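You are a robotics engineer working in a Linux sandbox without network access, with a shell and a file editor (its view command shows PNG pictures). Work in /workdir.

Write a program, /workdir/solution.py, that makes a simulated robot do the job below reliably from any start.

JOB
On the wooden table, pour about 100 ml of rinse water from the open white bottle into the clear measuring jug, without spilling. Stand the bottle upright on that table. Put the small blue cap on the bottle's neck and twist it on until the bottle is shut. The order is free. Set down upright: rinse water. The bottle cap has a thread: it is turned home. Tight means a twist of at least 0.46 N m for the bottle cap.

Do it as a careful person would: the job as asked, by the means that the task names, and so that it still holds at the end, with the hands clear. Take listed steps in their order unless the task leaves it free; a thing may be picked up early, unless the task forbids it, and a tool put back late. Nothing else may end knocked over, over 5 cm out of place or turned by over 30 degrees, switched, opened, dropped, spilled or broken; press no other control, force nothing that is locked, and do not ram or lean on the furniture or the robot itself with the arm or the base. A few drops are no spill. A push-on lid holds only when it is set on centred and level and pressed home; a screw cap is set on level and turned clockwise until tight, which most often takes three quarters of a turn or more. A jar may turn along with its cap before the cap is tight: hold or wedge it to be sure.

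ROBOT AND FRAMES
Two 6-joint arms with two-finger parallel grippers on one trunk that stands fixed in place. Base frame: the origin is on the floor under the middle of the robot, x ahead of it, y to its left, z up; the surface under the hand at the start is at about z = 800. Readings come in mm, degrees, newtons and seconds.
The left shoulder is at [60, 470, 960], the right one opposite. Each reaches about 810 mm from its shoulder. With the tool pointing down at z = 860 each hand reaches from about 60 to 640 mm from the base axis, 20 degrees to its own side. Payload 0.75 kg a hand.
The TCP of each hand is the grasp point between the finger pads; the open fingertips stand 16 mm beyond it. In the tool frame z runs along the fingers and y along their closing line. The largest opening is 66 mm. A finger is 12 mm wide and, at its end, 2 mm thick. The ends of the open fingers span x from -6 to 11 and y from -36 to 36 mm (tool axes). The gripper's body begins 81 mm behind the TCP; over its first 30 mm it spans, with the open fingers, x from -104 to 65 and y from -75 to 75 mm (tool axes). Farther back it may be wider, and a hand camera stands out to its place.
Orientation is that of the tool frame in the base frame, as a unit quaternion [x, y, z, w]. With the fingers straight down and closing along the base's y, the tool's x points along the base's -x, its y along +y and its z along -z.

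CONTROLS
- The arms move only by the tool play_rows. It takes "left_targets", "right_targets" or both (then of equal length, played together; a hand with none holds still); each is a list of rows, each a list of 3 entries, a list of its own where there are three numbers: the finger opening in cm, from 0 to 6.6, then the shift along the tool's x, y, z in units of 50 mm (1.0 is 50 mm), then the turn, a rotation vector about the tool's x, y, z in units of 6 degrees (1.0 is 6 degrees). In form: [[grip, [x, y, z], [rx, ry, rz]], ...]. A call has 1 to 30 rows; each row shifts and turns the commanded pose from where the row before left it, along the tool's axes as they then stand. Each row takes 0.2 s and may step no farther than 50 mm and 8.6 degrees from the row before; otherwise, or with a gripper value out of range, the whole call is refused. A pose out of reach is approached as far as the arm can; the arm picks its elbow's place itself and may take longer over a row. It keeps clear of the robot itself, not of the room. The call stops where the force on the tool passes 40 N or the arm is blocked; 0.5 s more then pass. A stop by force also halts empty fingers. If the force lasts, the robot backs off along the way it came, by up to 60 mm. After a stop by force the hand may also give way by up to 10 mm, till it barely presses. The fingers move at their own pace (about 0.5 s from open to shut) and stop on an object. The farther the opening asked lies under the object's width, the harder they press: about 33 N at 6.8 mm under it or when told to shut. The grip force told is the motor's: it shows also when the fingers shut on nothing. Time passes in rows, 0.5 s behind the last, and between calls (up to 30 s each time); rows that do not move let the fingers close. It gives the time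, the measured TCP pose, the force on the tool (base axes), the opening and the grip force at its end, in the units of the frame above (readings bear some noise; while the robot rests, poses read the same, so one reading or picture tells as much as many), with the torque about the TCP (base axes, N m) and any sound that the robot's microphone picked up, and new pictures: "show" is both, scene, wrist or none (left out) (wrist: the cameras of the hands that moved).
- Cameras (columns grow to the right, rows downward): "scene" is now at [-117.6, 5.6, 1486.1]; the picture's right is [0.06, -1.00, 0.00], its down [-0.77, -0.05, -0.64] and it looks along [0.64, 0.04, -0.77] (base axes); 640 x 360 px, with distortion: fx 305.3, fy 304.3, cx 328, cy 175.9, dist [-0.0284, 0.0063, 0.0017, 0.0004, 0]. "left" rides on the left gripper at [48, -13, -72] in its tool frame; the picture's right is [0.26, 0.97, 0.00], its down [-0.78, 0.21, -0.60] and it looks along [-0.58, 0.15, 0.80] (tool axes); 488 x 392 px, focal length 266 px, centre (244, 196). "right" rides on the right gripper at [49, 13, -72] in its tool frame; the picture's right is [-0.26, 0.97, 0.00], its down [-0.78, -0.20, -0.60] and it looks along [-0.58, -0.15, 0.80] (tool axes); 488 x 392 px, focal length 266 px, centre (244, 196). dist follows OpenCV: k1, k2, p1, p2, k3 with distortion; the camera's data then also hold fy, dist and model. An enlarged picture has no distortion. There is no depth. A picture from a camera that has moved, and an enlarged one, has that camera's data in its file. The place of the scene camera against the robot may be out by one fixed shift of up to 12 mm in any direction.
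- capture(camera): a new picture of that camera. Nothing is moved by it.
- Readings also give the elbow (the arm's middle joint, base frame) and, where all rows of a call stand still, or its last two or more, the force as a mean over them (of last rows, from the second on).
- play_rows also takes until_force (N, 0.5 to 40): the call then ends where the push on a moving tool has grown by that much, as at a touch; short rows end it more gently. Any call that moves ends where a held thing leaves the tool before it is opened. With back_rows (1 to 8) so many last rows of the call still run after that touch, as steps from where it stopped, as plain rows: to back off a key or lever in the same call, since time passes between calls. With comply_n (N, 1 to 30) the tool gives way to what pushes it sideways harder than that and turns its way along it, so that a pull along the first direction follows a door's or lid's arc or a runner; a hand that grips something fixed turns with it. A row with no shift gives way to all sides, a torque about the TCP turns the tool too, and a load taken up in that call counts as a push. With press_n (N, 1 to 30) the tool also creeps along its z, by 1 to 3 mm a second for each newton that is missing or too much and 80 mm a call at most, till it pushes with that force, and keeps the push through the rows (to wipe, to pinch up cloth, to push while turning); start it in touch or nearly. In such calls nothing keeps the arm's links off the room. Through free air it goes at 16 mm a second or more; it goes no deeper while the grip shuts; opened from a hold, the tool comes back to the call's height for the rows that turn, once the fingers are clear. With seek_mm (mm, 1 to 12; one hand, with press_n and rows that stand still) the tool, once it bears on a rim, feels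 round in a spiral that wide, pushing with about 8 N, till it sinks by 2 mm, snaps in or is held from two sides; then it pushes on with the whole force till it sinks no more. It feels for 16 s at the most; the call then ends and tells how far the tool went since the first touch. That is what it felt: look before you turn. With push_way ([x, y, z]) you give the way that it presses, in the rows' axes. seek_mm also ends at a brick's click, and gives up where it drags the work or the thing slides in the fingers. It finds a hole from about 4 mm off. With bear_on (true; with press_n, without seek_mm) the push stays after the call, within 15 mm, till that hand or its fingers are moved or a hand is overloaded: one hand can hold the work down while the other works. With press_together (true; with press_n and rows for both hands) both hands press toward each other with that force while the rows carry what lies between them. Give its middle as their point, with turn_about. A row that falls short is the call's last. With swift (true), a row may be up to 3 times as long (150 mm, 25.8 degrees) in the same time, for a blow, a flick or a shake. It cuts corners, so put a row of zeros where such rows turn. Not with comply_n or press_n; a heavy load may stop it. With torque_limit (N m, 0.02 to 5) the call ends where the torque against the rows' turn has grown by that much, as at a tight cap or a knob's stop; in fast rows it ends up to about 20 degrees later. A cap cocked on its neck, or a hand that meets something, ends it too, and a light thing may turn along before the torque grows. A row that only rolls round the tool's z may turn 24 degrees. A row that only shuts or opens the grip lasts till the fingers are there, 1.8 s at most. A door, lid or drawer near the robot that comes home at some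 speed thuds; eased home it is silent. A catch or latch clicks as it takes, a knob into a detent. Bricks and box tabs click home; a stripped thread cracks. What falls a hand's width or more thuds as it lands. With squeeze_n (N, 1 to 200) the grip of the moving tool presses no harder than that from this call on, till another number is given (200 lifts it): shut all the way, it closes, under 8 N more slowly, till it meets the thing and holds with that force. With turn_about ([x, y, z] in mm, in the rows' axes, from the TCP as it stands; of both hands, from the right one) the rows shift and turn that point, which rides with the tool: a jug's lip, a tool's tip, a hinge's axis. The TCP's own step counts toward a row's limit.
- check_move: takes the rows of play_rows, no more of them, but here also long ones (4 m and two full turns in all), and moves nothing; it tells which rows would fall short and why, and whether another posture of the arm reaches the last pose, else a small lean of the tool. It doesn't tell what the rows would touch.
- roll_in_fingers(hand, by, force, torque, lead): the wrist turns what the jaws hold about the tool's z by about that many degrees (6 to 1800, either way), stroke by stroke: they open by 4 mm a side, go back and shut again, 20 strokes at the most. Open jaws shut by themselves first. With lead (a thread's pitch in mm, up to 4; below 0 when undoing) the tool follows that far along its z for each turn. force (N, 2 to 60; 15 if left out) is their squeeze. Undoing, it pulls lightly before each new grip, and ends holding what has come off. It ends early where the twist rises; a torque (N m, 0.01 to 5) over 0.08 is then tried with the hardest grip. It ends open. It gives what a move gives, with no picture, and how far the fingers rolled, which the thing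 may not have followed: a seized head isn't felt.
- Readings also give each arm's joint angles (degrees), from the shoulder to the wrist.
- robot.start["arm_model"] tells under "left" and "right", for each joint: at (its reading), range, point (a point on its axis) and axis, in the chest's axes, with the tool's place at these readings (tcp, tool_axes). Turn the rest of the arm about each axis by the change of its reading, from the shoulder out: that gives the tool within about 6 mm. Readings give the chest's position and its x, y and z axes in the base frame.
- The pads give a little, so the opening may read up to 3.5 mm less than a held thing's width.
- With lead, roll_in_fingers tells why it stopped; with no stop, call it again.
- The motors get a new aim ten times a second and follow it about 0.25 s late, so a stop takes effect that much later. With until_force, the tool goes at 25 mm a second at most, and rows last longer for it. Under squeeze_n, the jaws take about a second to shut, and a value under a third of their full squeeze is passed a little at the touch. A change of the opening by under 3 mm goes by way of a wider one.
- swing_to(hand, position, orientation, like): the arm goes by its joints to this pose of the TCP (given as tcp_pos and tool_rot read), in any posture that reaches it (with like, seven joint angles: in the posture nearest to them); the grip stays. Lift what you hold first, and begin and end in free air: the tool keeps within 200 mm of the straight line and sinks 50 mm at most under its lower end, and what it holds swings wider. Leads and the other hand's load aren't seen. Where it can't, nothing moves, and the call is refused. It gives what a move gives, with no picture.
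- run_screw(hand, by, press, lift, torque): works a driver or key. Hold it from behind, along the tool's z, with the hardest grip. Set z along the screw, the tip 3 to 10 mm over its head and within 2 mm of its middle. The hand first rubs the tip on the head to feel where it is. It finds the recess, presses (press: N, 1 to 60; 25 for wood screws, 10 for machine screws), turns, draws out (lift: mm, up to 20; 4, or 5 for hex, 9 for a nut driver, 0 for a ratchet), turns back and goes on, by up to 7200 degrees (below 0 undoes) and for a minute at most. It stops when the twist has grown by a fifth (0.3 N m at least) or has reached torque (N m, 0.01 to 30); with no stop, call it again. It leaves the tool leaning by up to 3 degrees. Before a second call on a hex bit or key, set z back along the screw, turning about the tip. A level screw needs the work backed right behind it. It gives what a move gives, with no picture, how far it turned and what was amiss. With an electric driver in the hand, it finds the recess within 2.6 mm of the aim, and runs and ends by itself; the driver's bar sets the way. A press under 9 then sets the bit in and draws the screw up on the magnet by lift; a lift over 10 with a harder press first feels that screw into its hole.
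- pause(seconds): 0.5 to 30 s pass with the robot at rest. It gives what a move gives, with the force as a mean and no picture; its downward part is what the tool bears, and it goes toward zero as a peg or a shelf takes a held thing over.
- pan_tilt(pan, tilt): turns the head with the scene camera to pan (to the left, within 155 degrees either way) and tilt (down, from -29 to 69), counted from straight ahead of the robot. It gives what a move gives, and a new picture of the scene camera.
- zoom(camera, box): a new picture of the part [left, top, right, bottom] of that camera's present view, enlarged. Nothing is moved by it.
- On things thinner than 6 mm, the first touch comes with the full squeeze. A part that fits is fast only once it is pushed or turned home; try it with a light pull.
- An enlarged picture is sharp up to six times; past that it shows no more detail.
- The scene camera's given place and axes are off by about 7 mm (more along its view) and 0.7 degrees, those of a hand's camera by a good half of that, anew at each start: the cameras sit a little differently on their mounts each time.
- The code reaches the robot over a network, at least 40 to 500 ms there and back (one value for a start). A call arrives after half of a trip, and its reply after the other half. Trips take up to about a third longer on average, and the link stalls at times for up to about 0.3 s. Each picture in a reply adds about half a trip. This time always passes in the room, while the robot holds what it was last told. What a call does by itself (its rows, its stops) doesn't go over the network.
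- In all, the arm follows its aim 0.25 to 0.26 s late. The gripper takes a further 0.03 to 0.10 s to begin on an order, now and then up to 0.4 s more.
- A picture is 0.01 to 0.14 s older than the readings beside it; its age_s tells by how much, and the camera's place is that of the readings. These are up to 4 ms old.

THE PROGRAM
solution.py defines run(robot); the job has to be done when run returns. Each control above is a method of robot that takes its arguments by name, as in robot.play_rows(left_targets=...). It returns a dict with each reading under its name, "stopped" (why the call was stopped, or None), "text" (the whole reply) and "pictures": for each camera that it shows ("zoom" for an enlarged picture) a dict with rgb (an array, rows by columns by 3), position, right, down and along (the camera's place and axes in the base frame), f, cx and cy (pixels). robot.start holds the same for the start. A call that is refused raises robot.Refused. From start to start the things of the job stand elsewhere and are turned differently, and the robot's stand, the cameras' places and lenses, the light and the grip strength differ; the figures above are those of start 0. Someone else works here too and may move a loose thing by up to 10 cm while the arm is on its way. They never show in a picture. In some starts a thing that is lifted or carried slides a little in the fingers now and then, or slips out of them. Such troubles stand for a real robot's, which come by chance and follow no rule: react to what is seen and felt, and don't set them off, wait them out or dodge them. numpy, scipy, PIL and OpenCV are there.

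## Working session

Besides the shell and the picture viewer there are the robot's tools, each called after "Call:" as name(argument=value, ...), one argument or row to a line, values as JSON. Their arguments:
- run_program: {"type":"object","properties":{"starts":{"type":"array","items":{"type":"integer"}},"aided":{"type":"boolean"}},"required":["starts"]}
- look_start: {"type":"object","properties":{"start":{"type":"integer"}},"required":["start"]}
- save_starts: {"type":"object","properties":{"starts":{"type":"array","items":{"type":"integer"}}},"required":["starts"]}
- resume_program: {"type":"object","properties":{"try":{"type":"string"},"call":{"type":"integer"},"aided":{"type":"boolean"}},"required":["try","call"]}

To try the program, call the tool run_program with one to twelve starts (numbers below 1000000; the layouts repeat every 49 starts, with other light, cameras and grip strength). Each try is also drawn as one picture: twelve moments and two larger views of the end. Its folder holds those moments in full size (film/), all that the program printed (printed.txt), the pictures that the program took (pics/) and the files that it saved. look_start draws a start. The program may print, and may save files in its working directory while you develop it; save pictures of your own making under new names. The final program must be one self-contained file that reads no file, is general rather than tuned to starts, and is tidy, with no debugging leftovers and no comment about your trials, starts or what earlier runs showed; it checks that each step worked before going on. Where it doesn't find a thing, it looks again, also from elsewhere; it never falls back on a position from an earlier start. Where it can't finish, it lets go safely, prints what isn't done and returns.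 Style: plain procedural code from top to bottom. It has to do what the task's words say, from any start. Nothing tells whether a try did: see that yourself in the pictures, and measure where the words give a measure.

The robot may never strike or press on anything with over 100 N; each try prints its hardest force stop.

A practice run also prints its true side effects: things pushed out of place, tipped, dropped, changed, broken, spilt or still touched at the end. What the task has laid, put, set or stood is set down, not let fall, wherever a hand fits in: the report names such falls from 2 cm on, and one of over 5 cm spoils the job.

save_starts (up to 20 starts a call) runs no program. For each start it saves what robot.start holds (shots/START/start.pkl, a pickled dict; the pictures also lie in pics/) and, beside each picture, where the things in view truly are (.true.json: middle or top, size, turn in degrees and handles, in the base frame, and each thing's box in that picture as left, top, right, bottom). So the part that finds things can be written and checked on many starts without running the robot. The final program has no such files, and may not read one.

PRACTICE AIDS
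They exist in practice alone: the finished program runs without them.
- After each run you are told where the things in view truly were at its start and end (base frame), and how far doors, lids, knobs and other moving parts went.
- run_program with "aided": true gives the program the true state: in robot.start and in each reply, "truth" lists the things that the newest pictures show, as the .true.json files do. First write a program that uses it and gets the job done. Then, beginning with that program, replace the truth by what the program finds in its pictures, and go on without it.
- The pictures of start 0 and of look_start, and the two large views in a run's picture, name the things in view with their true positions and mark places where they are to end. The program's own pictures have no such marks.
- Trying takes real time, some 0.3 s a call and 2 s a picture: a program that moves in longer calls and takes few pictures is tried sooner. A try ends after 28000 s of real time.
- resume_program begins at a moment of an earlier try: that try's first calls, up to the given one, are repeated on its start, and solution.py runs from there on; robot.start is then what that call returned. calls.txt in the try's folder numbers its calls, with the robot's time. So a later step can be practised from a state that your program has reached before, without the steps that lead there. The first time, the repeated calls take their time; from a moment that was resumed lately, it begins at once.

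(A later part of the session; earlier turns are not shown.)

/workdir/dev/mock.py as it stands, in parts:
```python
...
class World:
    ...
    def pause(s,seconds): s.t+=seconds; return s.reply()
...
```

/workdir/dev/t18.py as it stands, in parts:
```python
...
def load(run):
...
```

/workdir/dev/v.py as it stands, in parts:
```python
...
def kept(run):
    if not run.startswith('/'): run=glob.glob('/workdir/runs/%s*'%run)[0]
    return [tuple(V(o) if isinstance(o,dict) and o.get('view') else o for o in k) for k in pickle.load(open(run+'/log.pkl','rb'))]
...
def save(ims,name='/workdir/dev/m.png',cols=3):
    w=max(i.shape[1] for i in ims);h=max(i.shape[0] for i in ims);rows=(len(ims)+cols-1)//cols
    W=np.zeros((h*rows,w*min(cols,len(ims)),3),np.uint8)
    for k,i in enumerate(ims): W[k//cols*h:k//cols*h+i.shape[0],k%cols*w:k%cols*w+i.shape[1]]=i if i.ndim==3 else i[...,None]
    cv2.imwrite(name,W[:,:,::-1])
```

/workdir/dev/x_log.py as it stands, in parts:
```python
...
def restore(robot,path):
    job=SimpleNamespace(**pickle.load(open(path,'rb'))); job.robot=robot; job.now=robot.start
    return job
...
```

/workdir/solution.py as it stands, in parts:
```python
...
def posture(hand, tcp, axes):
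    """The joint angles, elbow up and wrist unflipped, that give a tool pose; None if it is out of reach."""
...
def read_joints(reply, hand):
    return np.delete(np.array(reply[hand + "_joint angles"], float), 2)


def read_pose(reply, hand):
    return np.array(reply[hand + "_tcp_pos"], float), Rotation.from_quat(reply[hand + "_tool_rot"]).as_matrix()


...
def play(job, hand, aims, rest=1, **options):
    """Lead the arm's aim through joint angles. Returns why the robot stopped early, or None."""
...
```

```bash
cd /workdir/runs; grep -B6 -A22 -m1 STOPPED 030_start1/printed.txt | cut -c1-260; grep -A14 STOPPED 030_start18/printed.txt | grep -E "STOPPED|force|stopped|tcp_pos" | grep -v left_ | cut -c1-260 | head -40
```

```text
  confirm jug scene 0.18 [ 707.2 -205.1  800. ]
  in hand right 0.97 [-0.5  0.8 -0.8 -0.   0.3] slide 0.8 opening 30.1 192.2
  lift [ 1.1 -1.  -2. ]
  lift [0.6 0.2 0.1]
  lift [-0.2  1.2  4.9]
  in hand right 0.97 [-0.   0.1 -1.  -0.  -0. ] slide 1.8 opening 30.1 201.1
STOPPED right clock: 202.2
left_tcp_pos: [371.2, 479.1, 1187.7]
left_tool_rot: [0.01, 0.993, 0.02, 0.119]
left_contact_force: [1.1, -0.5, 1.0]
left_ft_torque: [-0.03, 0.03, 0.02]
left_opening: 66.4
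left_grasp_force: 0.1
left_joint angles: [-0.4, -13.6, 0.0, 80.9, -2.0, 99.1, -2.2]
left_elbow: [46.3, 469.3, 1264.5]
right_tcp_pos: [569.5, 62.7, 981.3]
right_tool_rot: [0.601, 0.379, 0.574, -0.406]
right_contact_force: [-17.7, -16.4, 0.5]
right_ft_torque: [0.31, -0.01, 0.24]
right_opening: 30.1
right_grasp_force: 32.8
right_joint angles: [38.8, 53.2, 0.0, 58.0, 122.7, 34.8, 54.7]
right_elbow: [274.0, -297.3, 1094.5]
right joints allow a turn about the tool's z of: [120.0, -230.0]
chest position: [-0.1, 0.1, 960.0]
chest axes: [[1.0, -0.0001, -0.0001], [0.0001, 1.0, 0.0], [0.0001, 0.0, 1.0]]
head pan, tilt: [3.0, 47.1]
hardest press of base, trunk or arm so far: 35 N
stops so far: 1, the hardest at 40 N
STOPPED right clock: 257.5
right_tcp_pos: [573.1, 60.8, 969.8]
right_contact_force: [3.9, 4.5, 0.0]
right_grasp_force: 28.6
STOPPED right clock: 259.0
right_tcp_pos: [572.5, 60.9, 969.2]
right_contact_force: [3.3, 4.6, -0.1]
right_grasp_force: 29.3
STOPPED right clock: 260.9
right_tcp_pos: [566.1, 52.9, 969.4]
right_contact_force: [-14.7, -19.1, 1.0]
right_grasp_force: 29.3
STOPPED right clock: 274.9
right_tcp_pos: [563.9, 50.2, 969.3]
right_contact_force: [-15.5, -19.3, 1.4]
right_grasp_force: 29.2
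STOPPED right clock: 377.7
right_tcp_pos: [514.5, -6.3, 1013.9]
right_contact_force: [-2.9, -4.5, -0.8]
right_grasp_force: 22.9
```

View /workdir/runs/030_start3/film.png

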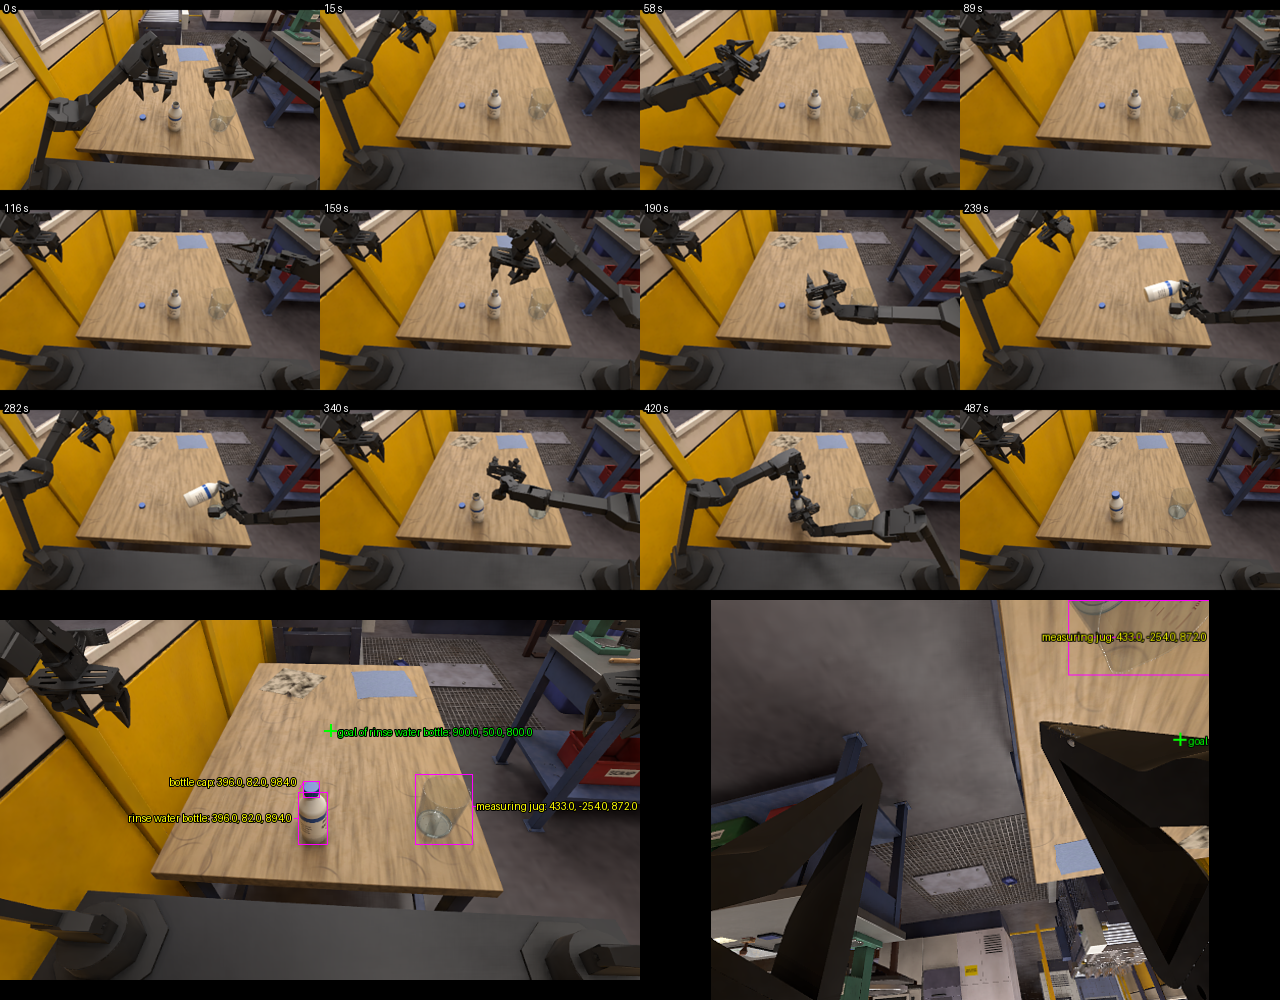

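```bash
cd /workdir/runs; grep -h "  lift" 030_start*/printed.txt | head -70 | paste - - - ; for s in 18 24; do grep -B8 -A26 -m1 STOPPED 030_start$s/printed.txt | grep -v ^left_ | cut -c1-260; done; grep -h "hardest press" 030*/printed.txt
```

```text
  lift [ 1.1 -1.  -2. ]	  lift [0.6 0.2 0.1]	  lift [-0.2  1.2  4.9]
  lift [ 0.6  0.3 -0.5]	  lift [1.1 0.2 0.3]	  lift [ 0.5  0.3 -0.3]
  lift [-0.3 -0.3  9.6]	  lift [-1.1  0.9 42.9]	  lift [-1.1  0.3 10.1]
  lift [-0.5 -0.9 45.5]	  lift [-0.5 -0.5  9.5]	  lift [-0.6  0.  31.3]
  lift [-0.7 -0.8  6.9]	  lift [-0.7  0.1 31.4]	  lift [-0.7 -1.1  7.2]
  lift [-0.9  0.8 29.6]	  lift [-0.4 -0.7  8.4]	  lift [-0.3 -0.9 29.2]
  lift [-0.5  0.5 11.2]	  lift [-0.3 -0.1 31.3]	  lift [ 0.2 -0.1 11.6]
  lift [-0.7  0.  44.1]	  lift [-0.6 -0.3 12.8]	  lift [-0.1 -0.4 31.8]
  lift [-0.9 -0.5  8.7]	  lift [-0.  -1.8 28.7]	  lift [-0.1 -1.6  8.5]
  lift [-0.7  0.2 29.2]	  lift [-1.  -1.1 21. ]	  lift [-0.1  0.1 23.2]
  lift [-0.6 -1.2 30. ]	  lift [-0.4 -0.4 14.9]	  lift [-0.4  0.3 29.5]
  lift [-1.7 -2.8 12. ]	  lift [-0.7  1.  30.5]	  lift [ 0.5 -1.5 22.5]
  lift [ 0.6 -1.4 23.7]	  lift [-0.9  1.3 12.4]	  lift [-0.4  0.  29.8]
  lift [ 0.1  0.6 14.6]	  lift [-0.6 -0.4 32.5]	  lift [3.5 8.3 4.1]
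  lift [ 4.6  7.  12. ]	  lift [ 4.5  6.3 12.5]	  lift [0.7 0.1 0.6]
  lift [1.2 0.6 6.1]	  lift [-1.1  0.4  2.8]	  lift [-0.5 -1.8 11.6]
  lift [-1.  -0.2 30.8]	  lift [-0.6 -0.8 15.5]	  lift [-0.6 -0.9 31.5]
  lift [-0.7 -0.9 13.6]	  lift [-1.5  0.4 28.9]	  lift [-0.9 -0.2 16.6]
  lift [-1.7  0.8 28. ]	  lift [ 0.5 -0.4 19.3]	  lift [-1.3  1.2 29.5]
gripped right 30.2 28.8 246.8
  confirm jug scene 0.51 [ 572.7 -143.8  800. ]
  confirm jug scene 0.51 [ 572.7 -143.8  800. ]
  confirm jug scene 0.51 [ 572.7 -143.8  800. ]
  confirm jug scene 0.5 [ 572.8 -143.9  800. ]
  confirm jug scene 0.53 [ 573.  -143.9  800. ]
  in hand right 1.0 [-0.3  0.4 -0.3  0.   0.1] slide 0.3 opening 30.2 246.8
  lift [ 0.6  0.3 -0.5]
STOPPED right clock: 257.5
right_tcp_pos: [573.1, 60.8, 969.8]
right_tool_rot: [0.71, 0.152, 0.67, -0.154]
right_contact_force: [3.9, 4.5, 0.0]
right_ft_torque: [0.06, 0.09, -0.12]
right_opening: 30.2
right_grasp_force: 28.6
right_joint angles: [53.3, 53.6, 0.0, 57.7, -119.6, 32.9, -53.4]
right_elbow: [226.4, -250.5, 1090.4]
right joints allow a turn about the tool's z of: [230.0, -120.0]
chest position: [0.1, 0.0, 960.0]
chest axes: [[1.0, 0.0, -0.0001], [0.0, 1.0, 0.0], [0.0001, 0.0, 1.0]]
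head pan, tilt: [3.1, 46.9]
stops so far: 1, the hardest at 40 N
stopped in row 7 (right hand): the force on the tool passed its limit at 40 N (the readings are from after the stop); the commanded pose is now the measured one
  lift [1.1 0.2 0.3]
STOPPED right clock: 259.0
  settled right 0 [-0.2 -0.1  1.1 -0.   0.   0. ] [-0.02 -1.35  0.48 -1.03  0.28  0.48]
  settled right 0 [-0.2 -0.1  1.1 -0.   0.   0. ] [-0.02 -1.35  0.48 -1.03  0.28  0.48]
gripped right 30.4 29.8 305.3
  confirm jug scene 0.51 [ 556.  -208.6  800. ]
  confirm jug scene 0.51 [ 556.1 -208.6  800. ]
  confirm jug scene 0.5 [ 556.  -208.1  800. ]
  in hand right 0.93 [-0.2  0.1  0.6 -0.   0.1] slide -0.6 opening 30.4 305.3
  lift [0.7 0.1 0.6]
STOPPED right clock: 314.7
right_tcp_pos: [548.0, 41.9, 977.7]
right_tool_rot: [0.695, 0.173, 0.683, -0.142]
right_contact_force: [2.1, 2.2, -0.7]
right_ft_torque: [0.06, -0.17, -0.14]
right_opening: 30.6
right_grasp_force: 29.8
right_joint angles: [54.1, 46.8, 0.0, 70.9, -129.2, 37.7, -45.6]
right_elbow: [212.9, -260.3, 1122.1]
right joints allow a turn about the tool's z of: [220.0, -130.0]
chest position: [0.1, 0.1, 959.9]
chest axes: [[1.0, 0.0, -0.0001], [0.0, 1.0, 0.0], [0.0001, 0.0, 1.0]]
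head pan, tilt: [2.9, 47.1]
hardest press of base, trunk or arm so far: 40 N
stops so far: 1, the hardest at 40 N
stopped in row 7 (right hand): the force on the tool passed its limit at 40 N (the readings are from after the stop); the commanded pose is now the measured one
  lift [1.2 0.6 6.1]
STOPPED right clock: 316.2
hardest press of base, trunk or arm so far: 35 N
hardest press of base, trunk or arm so far: 35 N
hardest press of base, trunk or arm so far: 35 N
hardest press of base, trunk or arm so far: 40 N
hardest press of base, trunk or arm so far: 40 N
hardest press of base, trunk or arm so far: 40 N
hardest press of base, trunk or arm so far: 40 N
```

```bash
cd /workdir/runs; awk '$2>240 && $2<262' 030_start18/calls.txt; ls 030_start18; cat > ../dev/e20.py <<'EOF'


def experiment(robot):
    job=restore(robot,'/workdir/runs/030_start18/calibrated.pkl'); h='right'; arm=job.arms[h]
    job.now=robot.pause(seconds=1); print(job.now['text'])
    arm.grip=0
    q0=read_joints(job.now,h)
    def rep(tag):
        r=job.now
        print(tag,'aim',(posture(h,*arm.aim)-q0).round(2),'got',(read_joints(r,h)-q0).round(2),'z',r['right_tcp_pos'][2],'F',r['right_contact_force'],r['right_ft_torque'],r['stopped'],[l for l in r['text'].split('\n') if 'press' in l])
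    arm.aim=read_pose(job.now,h)
    for k in range(1,16):
        play(job,h,[q0+[0,-k*.7,0,0,0,0]],rest=2); rep(k)
        if job.now['right_tcp_pos'][2]>1020: break
    job.now=robot.pause(seconds=3); rep('pause')
EOF
cd ../dev; cat p[1-9]_*.py x_log.py e20.py > ../solution.py
```

```text
95 242.1 s play_rows
96 242.3 s zoom
97 244.5 s play_rows
98 244.8 s zoom
99 246.8 s play_rows
100 247.0 s zoom
101 247.5 s zoom
102 248.3 s zoom
103 248.8 s zoom
104 249.6 s zoom
105 250.1 s zoom
106 250.9 s zoom
107 251.4 s zoom
108 252.4 s zoom
109 252.8 s zoom
110 255.2 s play_rows
111 257.5 s play_rows
112 259.0 s play_rows
113 259.3 s zoom
114 260.9 s play_rows
115 261.2 s zoom
calibrated.pkl
calls.txt
film
film.png
log.pkl
pics
printed.txt
solution.py
```

Call:
resume_program(
  try="runs/030_start18",
  call=99,
)

```text
start 18: the program ran to its end; ended at 270 s after 17 calls; force stops 9, the hardest at 40 N; side effects: water bottle is still touched; picture: runs/031_start18/film.png
truly, at the start (base frame, mm): rinse water bottle middle [562.0, 71.0, 894.0], turned -119.0 degrees; measuring jug middle [568.0, -130.0, 872.0], turned 107.0 degrees; ring stand top [1000.0, 50.0, 800.0], turned -90.0 degrees
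truly, at the end (base frame, mm): rinse water bottle middle [557.0, 70.0, 894.0], turned -119.0 degrees; measuring jug middle [568.0, -130.0, 872.0], turned 107.0 degrees; ring stand top [1000.0, 50.0, 800.0], turned -90.0 degrees; bottle cap middle [539.0, 199.0, 808.0], turned -90.0 degrees
98.7, 1.5]
left_elbow: [46.0, 469.2, 1265.0]
right_tcp_pos: [569.0, 59.3, 971.7]
right_tool_rot: [0.696, 0.143, 0.684, -0.167]
right_contact_force: [2.3, 4.0, -0.6]
right_ft_torque: [0.06, 0.01, -0.15]
right_opening: 29.6
right_grasp_force: 28.7
right_joint angles: [53.5, 53.4, 0.0, 59.8, -125.7, 35.5, -46.2]
right_elbow: [224.9, -247.8, 1089.5]
right joints allow a turn about the tool's z of: [220.0, -130.0]
chest position: [0.3, 0.1, 960.0]
chest axes: [[1.0, 0.0, -0.0001], [0.0, 1.0, 0.0], [0.0001, 0.0, 1.0]]
head pan, tilt: [3.0, 47.1]
stops so far: 8, the hardest at 40 N
stopped in row 3 (right hand): the force on the tool passed its limit at 40 N (the readings are from after the stop); the commanded pose is now the measured one
14 aim [ 0.09 -1.13  1.66 -0.4  -0.02  1.21] got [ 0.1 -1.   1.6 -0.5  0.   1.3] z 971.7 F [2.3, 4.0, -0.6] [0.06, 0.01, -0.15] stopped in row 3 (right hand): the force on the tool passed its limit at 40 N (the readings are from after the stop); the commanded pose is now the measured one []
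STOPPED right clock: 266.3
left_tcp_pos: [374.0, 477.6, 1185.0]
left_tool_rot: [-0.021, 0.993, 0.014, 0.119]
left_contact_force: [0.2, 0.4, 0.1]
left_ft_torque: [-0.01, 0.05, 0.0]
left_opening: 65.8
left_grasp_force: 0.0
left_joint angles: [-0.3, -13.2, 0.0, 81.0, -1.8, 98.7, 1.5]
left_elbow: [46.0, 469.2, 1265.0]
right_tcp_pos: [568.1, 58.9, 971.2]
right_tool_rot: [0.696, 0.143, 0.683, -0.167]
right_contact_force: [1.8, 3.5, 0.1]
right_ft_torque: [0.04, 0.1, -0.11]
right_opening: 29.6
right_grasp_force: 28.8
right_joint angles: [53.5, 53.1, 0.0, 60.3, -126.1, 35.5, -45.8]
right_elbow: [225.2, -247.9, 1093.7]
right joints allow a turn about the tool's z of: [220.0, -130.0]
chest position: [0.3, 0.1, 960.0]
chest axes: [[1.0, 0.0, -0.0001], [0.0, 1.0, 0.0], [0.0001, 0.0, 1.0]]
head pan, tilt: [3.0, 47.1]
stops so far: 9, the hardest at 40 N
stopped in row 3 (right hand): the force on the tool passed its limit at 40 N (the readings are from after the stop); the commanded pose is now the measured one
15 aim [ 0.14 -1.31  2.07 -0.53  0.08  1.44] got [ 0.1 -1.3  2.1 -0.9  0.   1.7] z 971.2 F [1.8, 3.5, 0.1] [0.04, 0.1, -0.11] stopped in row 3 (right hand): the force on the tool passed its limit at 40 N (the readings are from after the stop); the commanded pose is now the measured one []
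pause aim [ 0.14 -1.31  2.07 -0.53  0.08  1.44] got [ 0.1 -1.3  2.2 -1.1  0.   1.8] z 971.1 F [0.7, 1.2, 0.5] [0.01, 0.17, 0.02] None []
cpu 1 wall 280 calls 17
```

```bash
cd /workdir/runs; grep -E "^[0-9p]+.* aim" 031_start18/printed.txt | cut -c1-200; python3 - <<'EOF'
import pickle
d=pickle.load(open('/workdir/shots/18/start.pkl','rb'))
print(d.keys()); print(d['arm_model']['right'])
EOF
```

```text
1 aim [ 0.  -0.7  0.   0.   0.   0. ] got [-0.1  0.   0.  -0.2  0.   0.2] z 971.1 F [1.1, 2.1, 2.6] [-0.01, 0.09, -0.09] None []
2 aim [ 0.  -1.4  0.  -0.   0.   0. ] got [-0.1  0.   0.1 -0.6  0.   0.5] z 971.2 F [8.2, 9.8, -0.1] [-0.06, 0.22, 0.12] None []
3 aim [ 0.  -2.1  0.   0.   0.   0. ] got [ 0.  -0.1  0.1  0.   0.   0.3] z 971.2 F [7.1, 9.9, -4.2] [0.05, 0.01, -0.19] None []
4 aim [ 0.  -2.8  0.  -0.   0.   0. ] got [-0.1 -0.2  0.3 -0.7  0.   0.7] z 971.0 F [16.8, 21.3, -7.1] [-0.06, 0.26, 0.26] None []
5 aim [ 0.  -3.5  0.  -0.   0.   0. ] got [ 0.  -0.3  0.3  0.4  0.   0.1] z 971.0 F [10.0, 11.0, -10.8] [0.03, -0.06, 0.06] None []
6 aim [ 0.  -4.2  0.  -0.   0.   0. ] got [ 0.  -0.4  0.3  0.5  0.   0. ] z 971.4 F [11.8, 15.1, -13.9] [0.08, -0.08, -0.17] None []
7 aim [-0.01 -0.5   0.66 -0.01  0.1   0.67] got [ 0.  -0.4  0.6 -0.2  0.   0.7] z 971.2 F [2.6, 2.5, 0.0] [-0.04, 0.13, -0.01] stopped in row 3 (right hand): the force on the tool passed its limit at 
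8 aim [-0.03 -0.58  0.74 -0.14 -0.1   0.79] got [ 0.  -0.4  0.6 -0.2  0.   0.8] z 971.3 F [2.8, 3.4, 0.1] [-0.01, 0.16, 0.02] stopped in row 4 (right hand): the force on the tool passed its limit at 4
9 aim [-0.03 -0.58  0.78 -0.34 -0.1   1.21] got [ 0.  -0.5  0.6 -0.4 -0.1  1.2] z 971.3 F [2.7, 3.0, 2.2] [0.06, 0.07, -0.01] stopped in row 4 (right hand): the force on the tool passed its limit at 4
10 aim [ 0.01 -0.78  1.22 -0.88 -0.    1.74] got [ 0.  -0.7  1.1 -0.9  0.   1.7] z 971.4 F [0.9, 3.9, -0.6] [0.12, -0.05, -0.16] stopped in row 3 (right hand): the force on the tool passed its limit a
11 aim [ 0.09 -0.84  1.26 -0.7  -0.07  1.53] got [ 0.1 -0.7  1.1 -0.8 -0.1  1.6] z 971.5 F [3.6, 4.5, -0.4] [0.07, 0.04, -0.1] stopped in row 4 (right hand): the force on the tool passed its limit at 
12 aim [ 0.1  -0.86  0.79  0.12 -0.05  0.28] got [ 0.1 -0.7  0.7  0.   0.   0.4] z 974.2 F [2.1, 4.2, 0.5] [0.13, -0.11, -0.31] stopped in row 5 (right hand): the force on the tool passed its limit at
13 aim [ 0.07 -0.86  1.18 -0.1  -0.2   0.55] got [ 0.1 -0.8  1.1 -0.1 -0.1  0.6] z 971.1 F [1.6, 2.6, 1.3] [-0.01, 0.15, 0.0] stopped in row 3 (right hand): the force on the tool passed its limit at 4
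14 aim [ 0.09 -1.13  1.66 -0.4  -0.02  1.21] got [ 0.1 -1.   1.6 -0.5  0.   1.3] z 971.7 F [2.3, 4.0, -0.6] [0.06, 0.01, -0.15] stopped in row 3 (right hand): the force on the tool passed its limit at
15 aim [ 0.14 -1.31  2.07 -0.53  0.08  1.44] got [ 0.1 -1.3  2.1 -0.9  0.   1.7] z 971.2 F [1.8, 3.5, 0.1] [0.04, 0.1, -0.11] stopped in row 3 (right hand): the force on the tool passed its limit at 4
pause aim [ 0.14 -1.31  2.07 -0.53  0.08  1.44] got [ 0.1 -1.3  2.2 -1.1  0.   1.8] z 971.1 F [0.7, 1.2, 0.5] [0.01, 0.17, 0.02] None []
dict_keys(['stopped', 'text', 'clock', 'left_tcp_pos', 'left_tool_rot', 'left_contact_force', 'left_ft_torque', 'left_opening', 'left_grasp_force', 'left_joint angles', 'left_elbow', 'right_tcp_pos', 'right_tool_rot', 'right_contact_force', 'right_ft_torque', 'right_opening', 'right_grasp_force', 'right_joint angles', 'right_elbow', 'chest position', 'chest axes', 'head pan, tilt', 'pictures', 'arm_model'])
{'at': [59.91, 17.21, 0.0, 48.7, 0.02, 114.72, 59.87], 'range': [[-175.0, 175.0], [-104.0, 70.0], [0.0, 0.0], [2.0, 178.0], [-175.0, 175.0], [-105.0, 126.0], [-175.0, 175.0]], 'point': [[60.0, -470.0, -48.0], [60.0, -470.0, 0.0], [60.0, -470.0, 0.0], [133.0, -344.0, 268.9], [224.6, -186.0, 350.6], [270.3, -107.0, 391.4], [269.7, -108.0, 286.6]], 'axis': [[0.0, 0.0, 1.0], [-0.8653, 0.5013, 0.0], [0.0, 0.0, 0.0], [-0.8653, 0.5013, 0.0], [0.4577, 0.79, 0.4081], [-0.8653, 0.5012, 0.0003], [-0.0058, -0.0095, -0.9999]], 'slides': [False, False, False, False, False, False, False], 'tcp': [269.2, -108.9, 191.6], 'tool_axes': [[-1.0, 0.0, 0.005], [-0.0001, 1.0, -0.0095], [-0.005, -0.0095, -0.9999]]}
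```

```bash
cd /workdir/runs; grep -E "in hand|tilted|SHOT|gripped|lift|STOPPED|stopped in|SOUND|down " 030_start2/printed.txt | cut -c1-150 | head -90
```

```text
gripped right 30.2 33.1 203.5
  in hand right 1.0 [ 0.1  0.3 -1.1  0.  -0.1] slide 1.1 opening 30.2 203.5
  lift [-1.  -1.1 21. ]
  lift [-0.1  0.1 23.2]
  in hand right 0.0 [0. 0. 0. 0. 0.] slide 1.1 opening 27.6 207.6
  in hand right 0.0 [0. 0. 0. 0. 0.] slide 1.1 opening 0.0 209.7
gripped right 30.5 33.1 246.7
  in hand right 1.0 [-0.1  0.1  0.7  0.1  0. ] slide -0.7 opening 30.5 246.7
STOPPED right clock: 250.1
stopped in row 8 (right hand): the held thing left the tool; the commanded pose is now the measured one
  lift [-0.6 -1.2 30. ]
  in hand right 0.0 [0. 0. 0. 0. 0.] slide -0.7 opening 0.1 250.1
gripped right 30.2 33.5 286.5
  in hand right 1.0 [ 0.   0.1  0.   0.1 -0. ] slide -0.0 opening 30.2 286.5
  lift [-0.4 -0.4 14.9]
  lift [-0.4  0.3 29.5]
  in hand right 1.0 [ 0.2  0.1 -0.6  0.1 -0.1] slide 0.5 opening 30.2 290.6
  in hand right 1.0 [ 0.2  0.  -0.2  0.  -0.1] slide 0.7 opening 30.2 292.1
  in hand right 1.0 [ 0.2  0.  -0.2  0.  -0.1] slide 0.9 opening 30.2 296.6
  in hand right 0.93 [ 0.   1.9 -7.2  0.  -0.1] slide 8.1 opening 29.2 303.7
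  down 6 -5.5
  down 11 -7.1
  down 16 -6.9
gripped right 31.4 33.2 353.4
  in hand right 0.7 [-0.2  0.2  0.8 -0.   0.1] slide -0.8 opening 31.4 353.4
  lift [-1.7 -2.8 12. ]
  lift [-0.7  1.  30.5]
  in hand right 0.7 [-0.1  0.  -0.2 -0.   0. ] slide -0.5 opening 31.4 360.8
  in hand right 0.7 [-0.1  0.   0.1 -0.   0. ] slide -0.6 opening 31.4 362.3
  in hand right 0.7 [-0.  -0.   0.1 -0.   0. ] slide -0.8 opening 31.4 368.7
  in hand right 0.67 [-0.2  1.5 -1.8  0.   0. ] slide 1.0 opening 31.1 375.9
  tilted 79.5 78.97 [ -3.7  24.3 233.4] 379.8
SHOT [namespace(tilt=79.5, ml=-20.58)]
  in hand right 0.57 [-0.2  0.5 -8.1  0.   0. ] slide 9.1 opening 29.9 399.9
  down 6 -5.0
  down 11 -4.8
  down 16 -5.0
gripped right 30.2 33.3 458.8
  in hand right 1.0 [ 0.   0.1 -0.4  0.1 -0. ] slide 0.4 opening 30.2 458.8
  lift [ 0.5 -1.5 22.5]
  lift [ 0.6 -1.4 23.7]
  in hand right 0.0 [0. 0. 0. 0. 0.] slide 0.4 opening 27.3 463.0
  in hand right 0.0 [0. 0. 0. 0. 0.] slide 0.4 opening 27.3 464.5
  in hand right 0.0 [0. 0. 0. 0. 0.] slide 0.4 opening 27.3 469.1
STOPPED right clock: 471.4
stopped in row 6 (right hand): the held thing left the tool; the commanded pose is now the measured one
  in hand right 0.0 [0. 0. 0. 0. 0.] slide 0.4 opening 0.0 474.8
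gripped right 30.3 32.8 532.9
  in hand right 1.0 [-0.1  0.  -0.9  0.   0.1] slide 0.9 opening 30.3 532.9
  lift [-0.9  1.3 12.4]
  lift [-0.4  0.  29.8]
  in hand right 1.0 [ 0.   0.1 -0.3  0.  -0. ] slide 1.2 opening 30.3 537.7
  in hand right 1.0 [ 0.2  0.  -0.2  0.  -0.1] slide 1.3 opening 30.3 540.1
  in hand right 1.0 [ 0.1  0.  -0.1  0.  -0. ] slide 1.5 opening 30.3 546.5
  in hand right 0.93 [ 0.5  1.  -5.   0.1 -0.3] slide 6.5 opening 29.6 554.7
  down 6 -4.3
  down 11 -4.3
  down 16 -4.3
gripped right 30.9 32.6 614.5
  in hand right 1.0 [-0.   0.1  0.1  0.  -0. ] slide -0.1 opening 30.9 614.5
  lift [ 0.1  0.6 14.6]
  lift [-0.6 -0.4 32.5]
  in hand right 0.97 [ 0.1  0.2 -0.3  0.  -0. ] slide 0.3 opening 30.9 618.7
  in hand right 1.0 [ 0.1  0.  -0.1  0.  -0.1] slide 0.4 opening 30.9 620.2
  in hand right 1.0 [ 0.1  0.1 -0.1  0.  -0. ] slide 0.4 opening 30.9 624.8
  in hand right 0.9 [-0.1  1.1 -0.7 -0.2 -0. ] slide 1.1 opening 30.3 632.0
  tilted 83.67 83.01 [ -1.4  21.8 235.2] 636.4
SHOT [namespace(tilt=79.5, ml=-20.58), namespace(tilt=83.66666666666667, ml=38.955000000000005)]
  in hand right 1.0 [-0.1 -0.   0.1 -0.2  0. ] slide 1.0 opening 30.3 646.7
  tilted 86.01 85.33 [ -1.1  26.  231.9] 651.4
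SHOT [namespace(tilt=79.5, ml=-20.58), namespace(tilt=83.66666666666667, ml=38.955000000000005), namespace(tilt=86.00550438596491, ml=76.44)]
  in hand right 1.0 [-0.1 -0.   0.1 -0.2  0. ] slide 0.9 opening 30.3 661.9
  tilted 86.82 86.25 [  0.3  26.1 230.3] 666.7
SHOT [namespace(tilt=79.5, ml=-20.58), namespace(tilt=83.66666666666667, ml=38.955000000000005), namespace(tilt=86.00550438596491, ml=76.44), namespac
  in hand right 0.93 [ 0.2 -0.2 -0.1 -0.1 -0.1] slide 1.0 opening 30.3 686.1
  in hand right 1.0 [-0.1  0.1 -0.  -0.1 -0. ] slide 1.0 opening 30.3 689.4
  down 6 -3.6
  down 11 -3.6
  down 16 -3.5
gripped right 53.4 28.8 742.1
gripped right 53.3 30.9 795.1
gripped right 49.9 32.5 856.4
gripped right 41.0 31.2 917.8
gripped right 38.4 29.7 968.2
gripped right 45.1 33.0 1018.8
gripped right 41.4 26.9 1070.5
gripped right 38.3 30.9 1122.9
gripped right 44.1 27.5 1171.6
gripped right 51.3 30.9 1220.4
```

View /workdir/runs/030_start2/film.png

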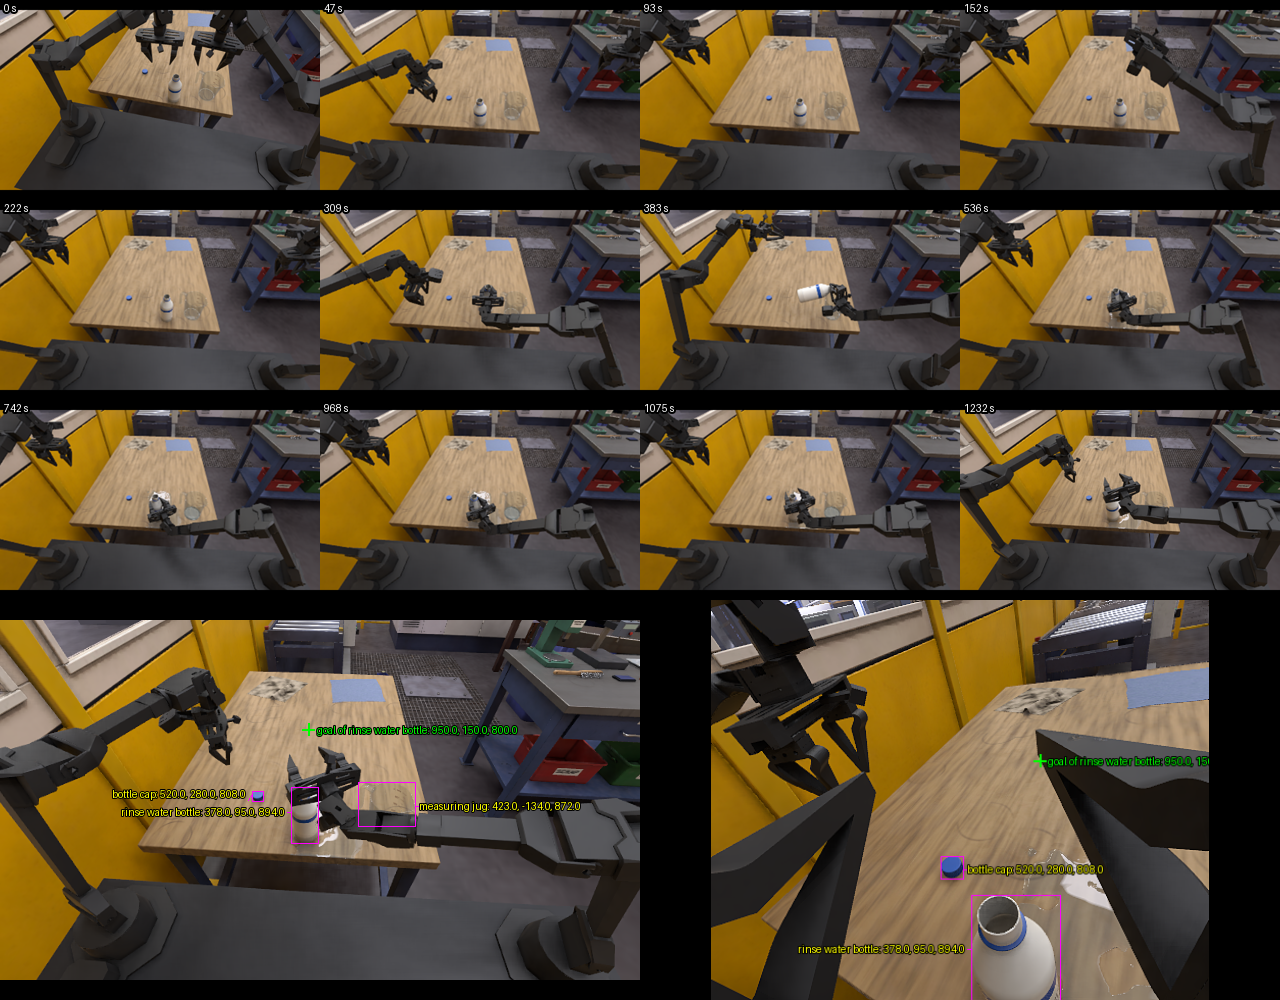

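```bash
cd /workdir/dev; cat > t30.py <<'EOF'
from v import *
K=kept('030_start2')
ims=[]
for i,k in enumerate(K):
    if k[0]=='held' or k[0]=='level' or (k[0]=='confirm' and k[1]!='cap' and k[2]=='scene' and k[6]>.6):
        v=[o for o in k if isinstance(o,SimpleNamespace)][0]
        im=cv2.resize(v.rgb,(200,150),interpolation=cv2.INTER_AREA); cv2.putText(im,f'{i} {k[0]}',(2,12),0,.45,(0,255,0),1); ims.append(im)
print(len(ims))
save(ims[14:94],cols=10)
EOF
python3 t30.py; ls ../runs/030_start2/film
```

```text
83
00_0s.png
01_47s.png
02_93s.png
03_152s.png
04_222s.png
05_309s.png
06_383s.png
07_536s.png
08_742s.png
09_968s.png
10_1075s.png
11_1232s.png
```

View /workdir/dev/m.png

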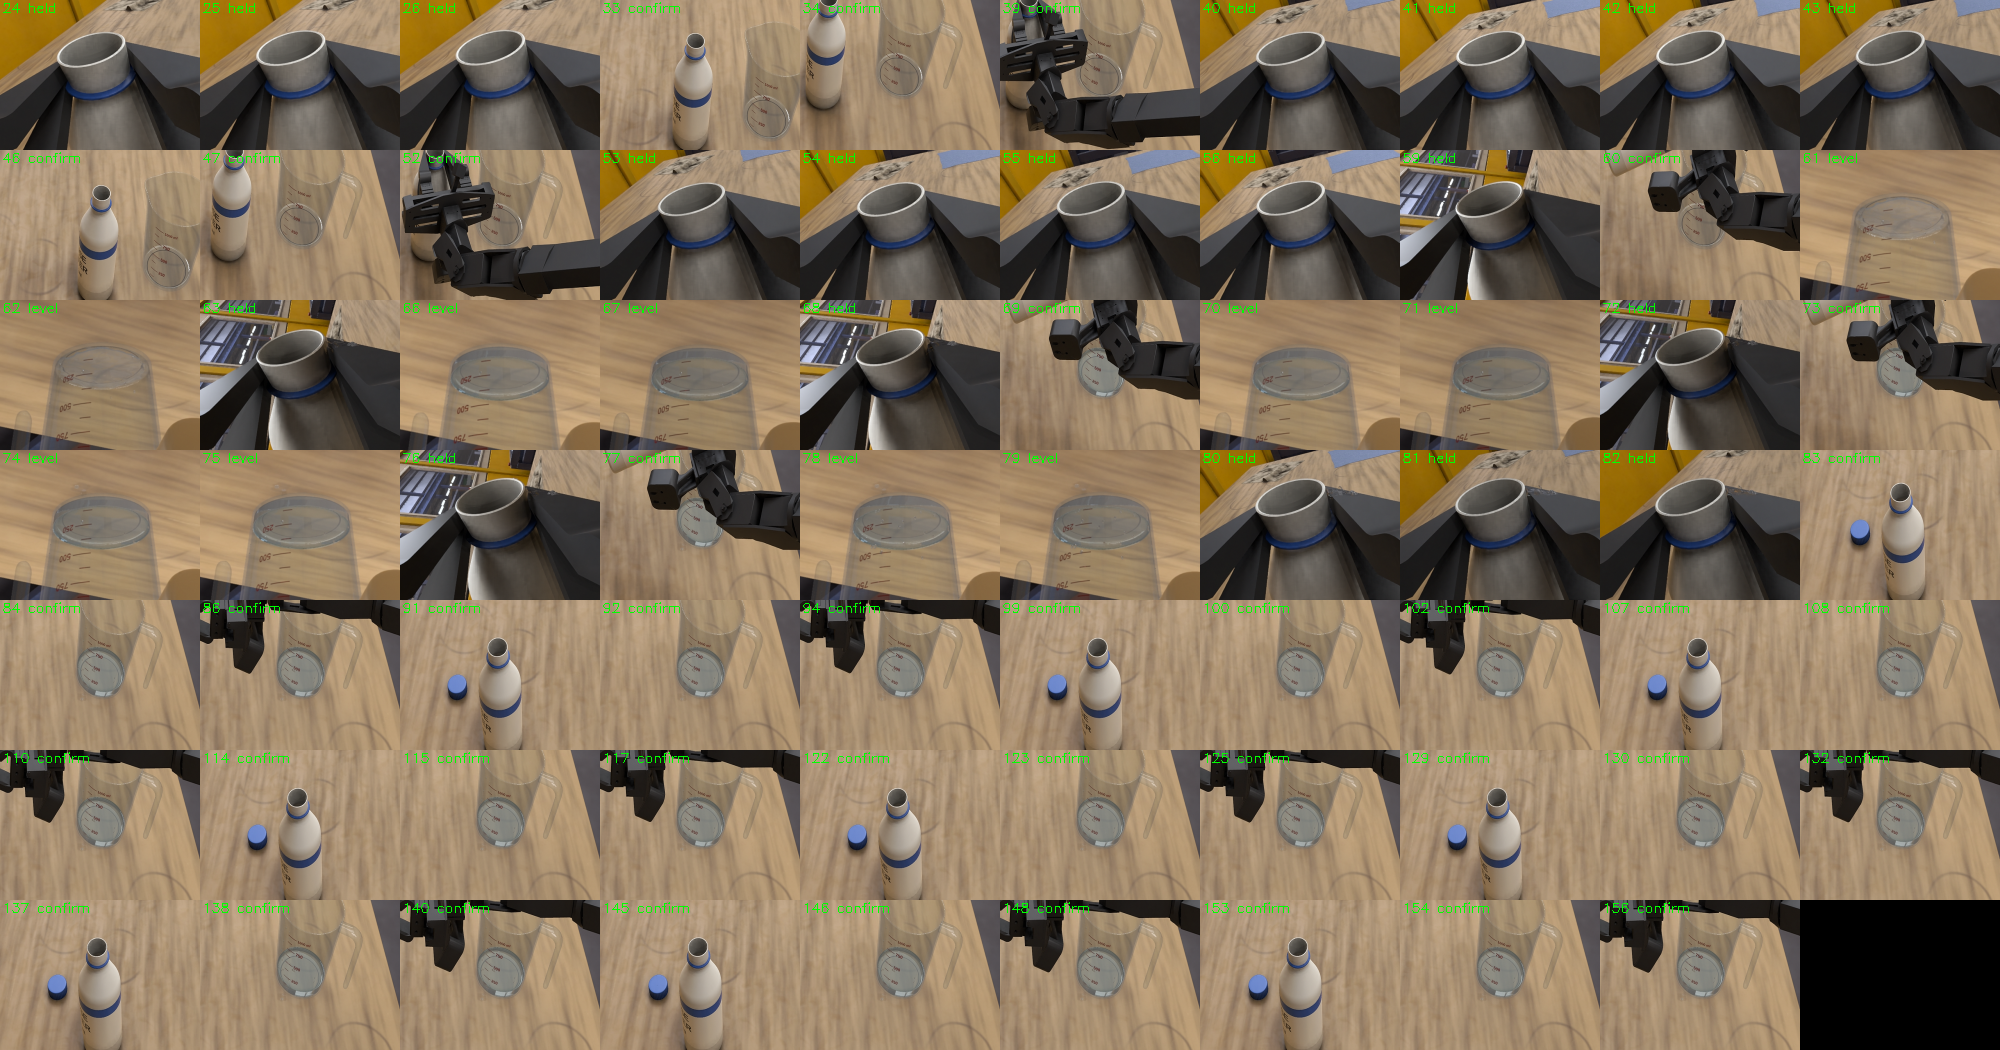

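```bash
cd /workdir/dev; sed -i "s|run=glob.glob('/workdir/runs/%s\*'%run)\[0\]|run=sorted(glob.glob('/workdir/runs/%s*'%run))[0]|" v.py; sed -i 's/save(ims\[14:94\],cols=10)/save(ims[:72],cols=9)/' t30.py; python3 t30.py
```

```text
93
```

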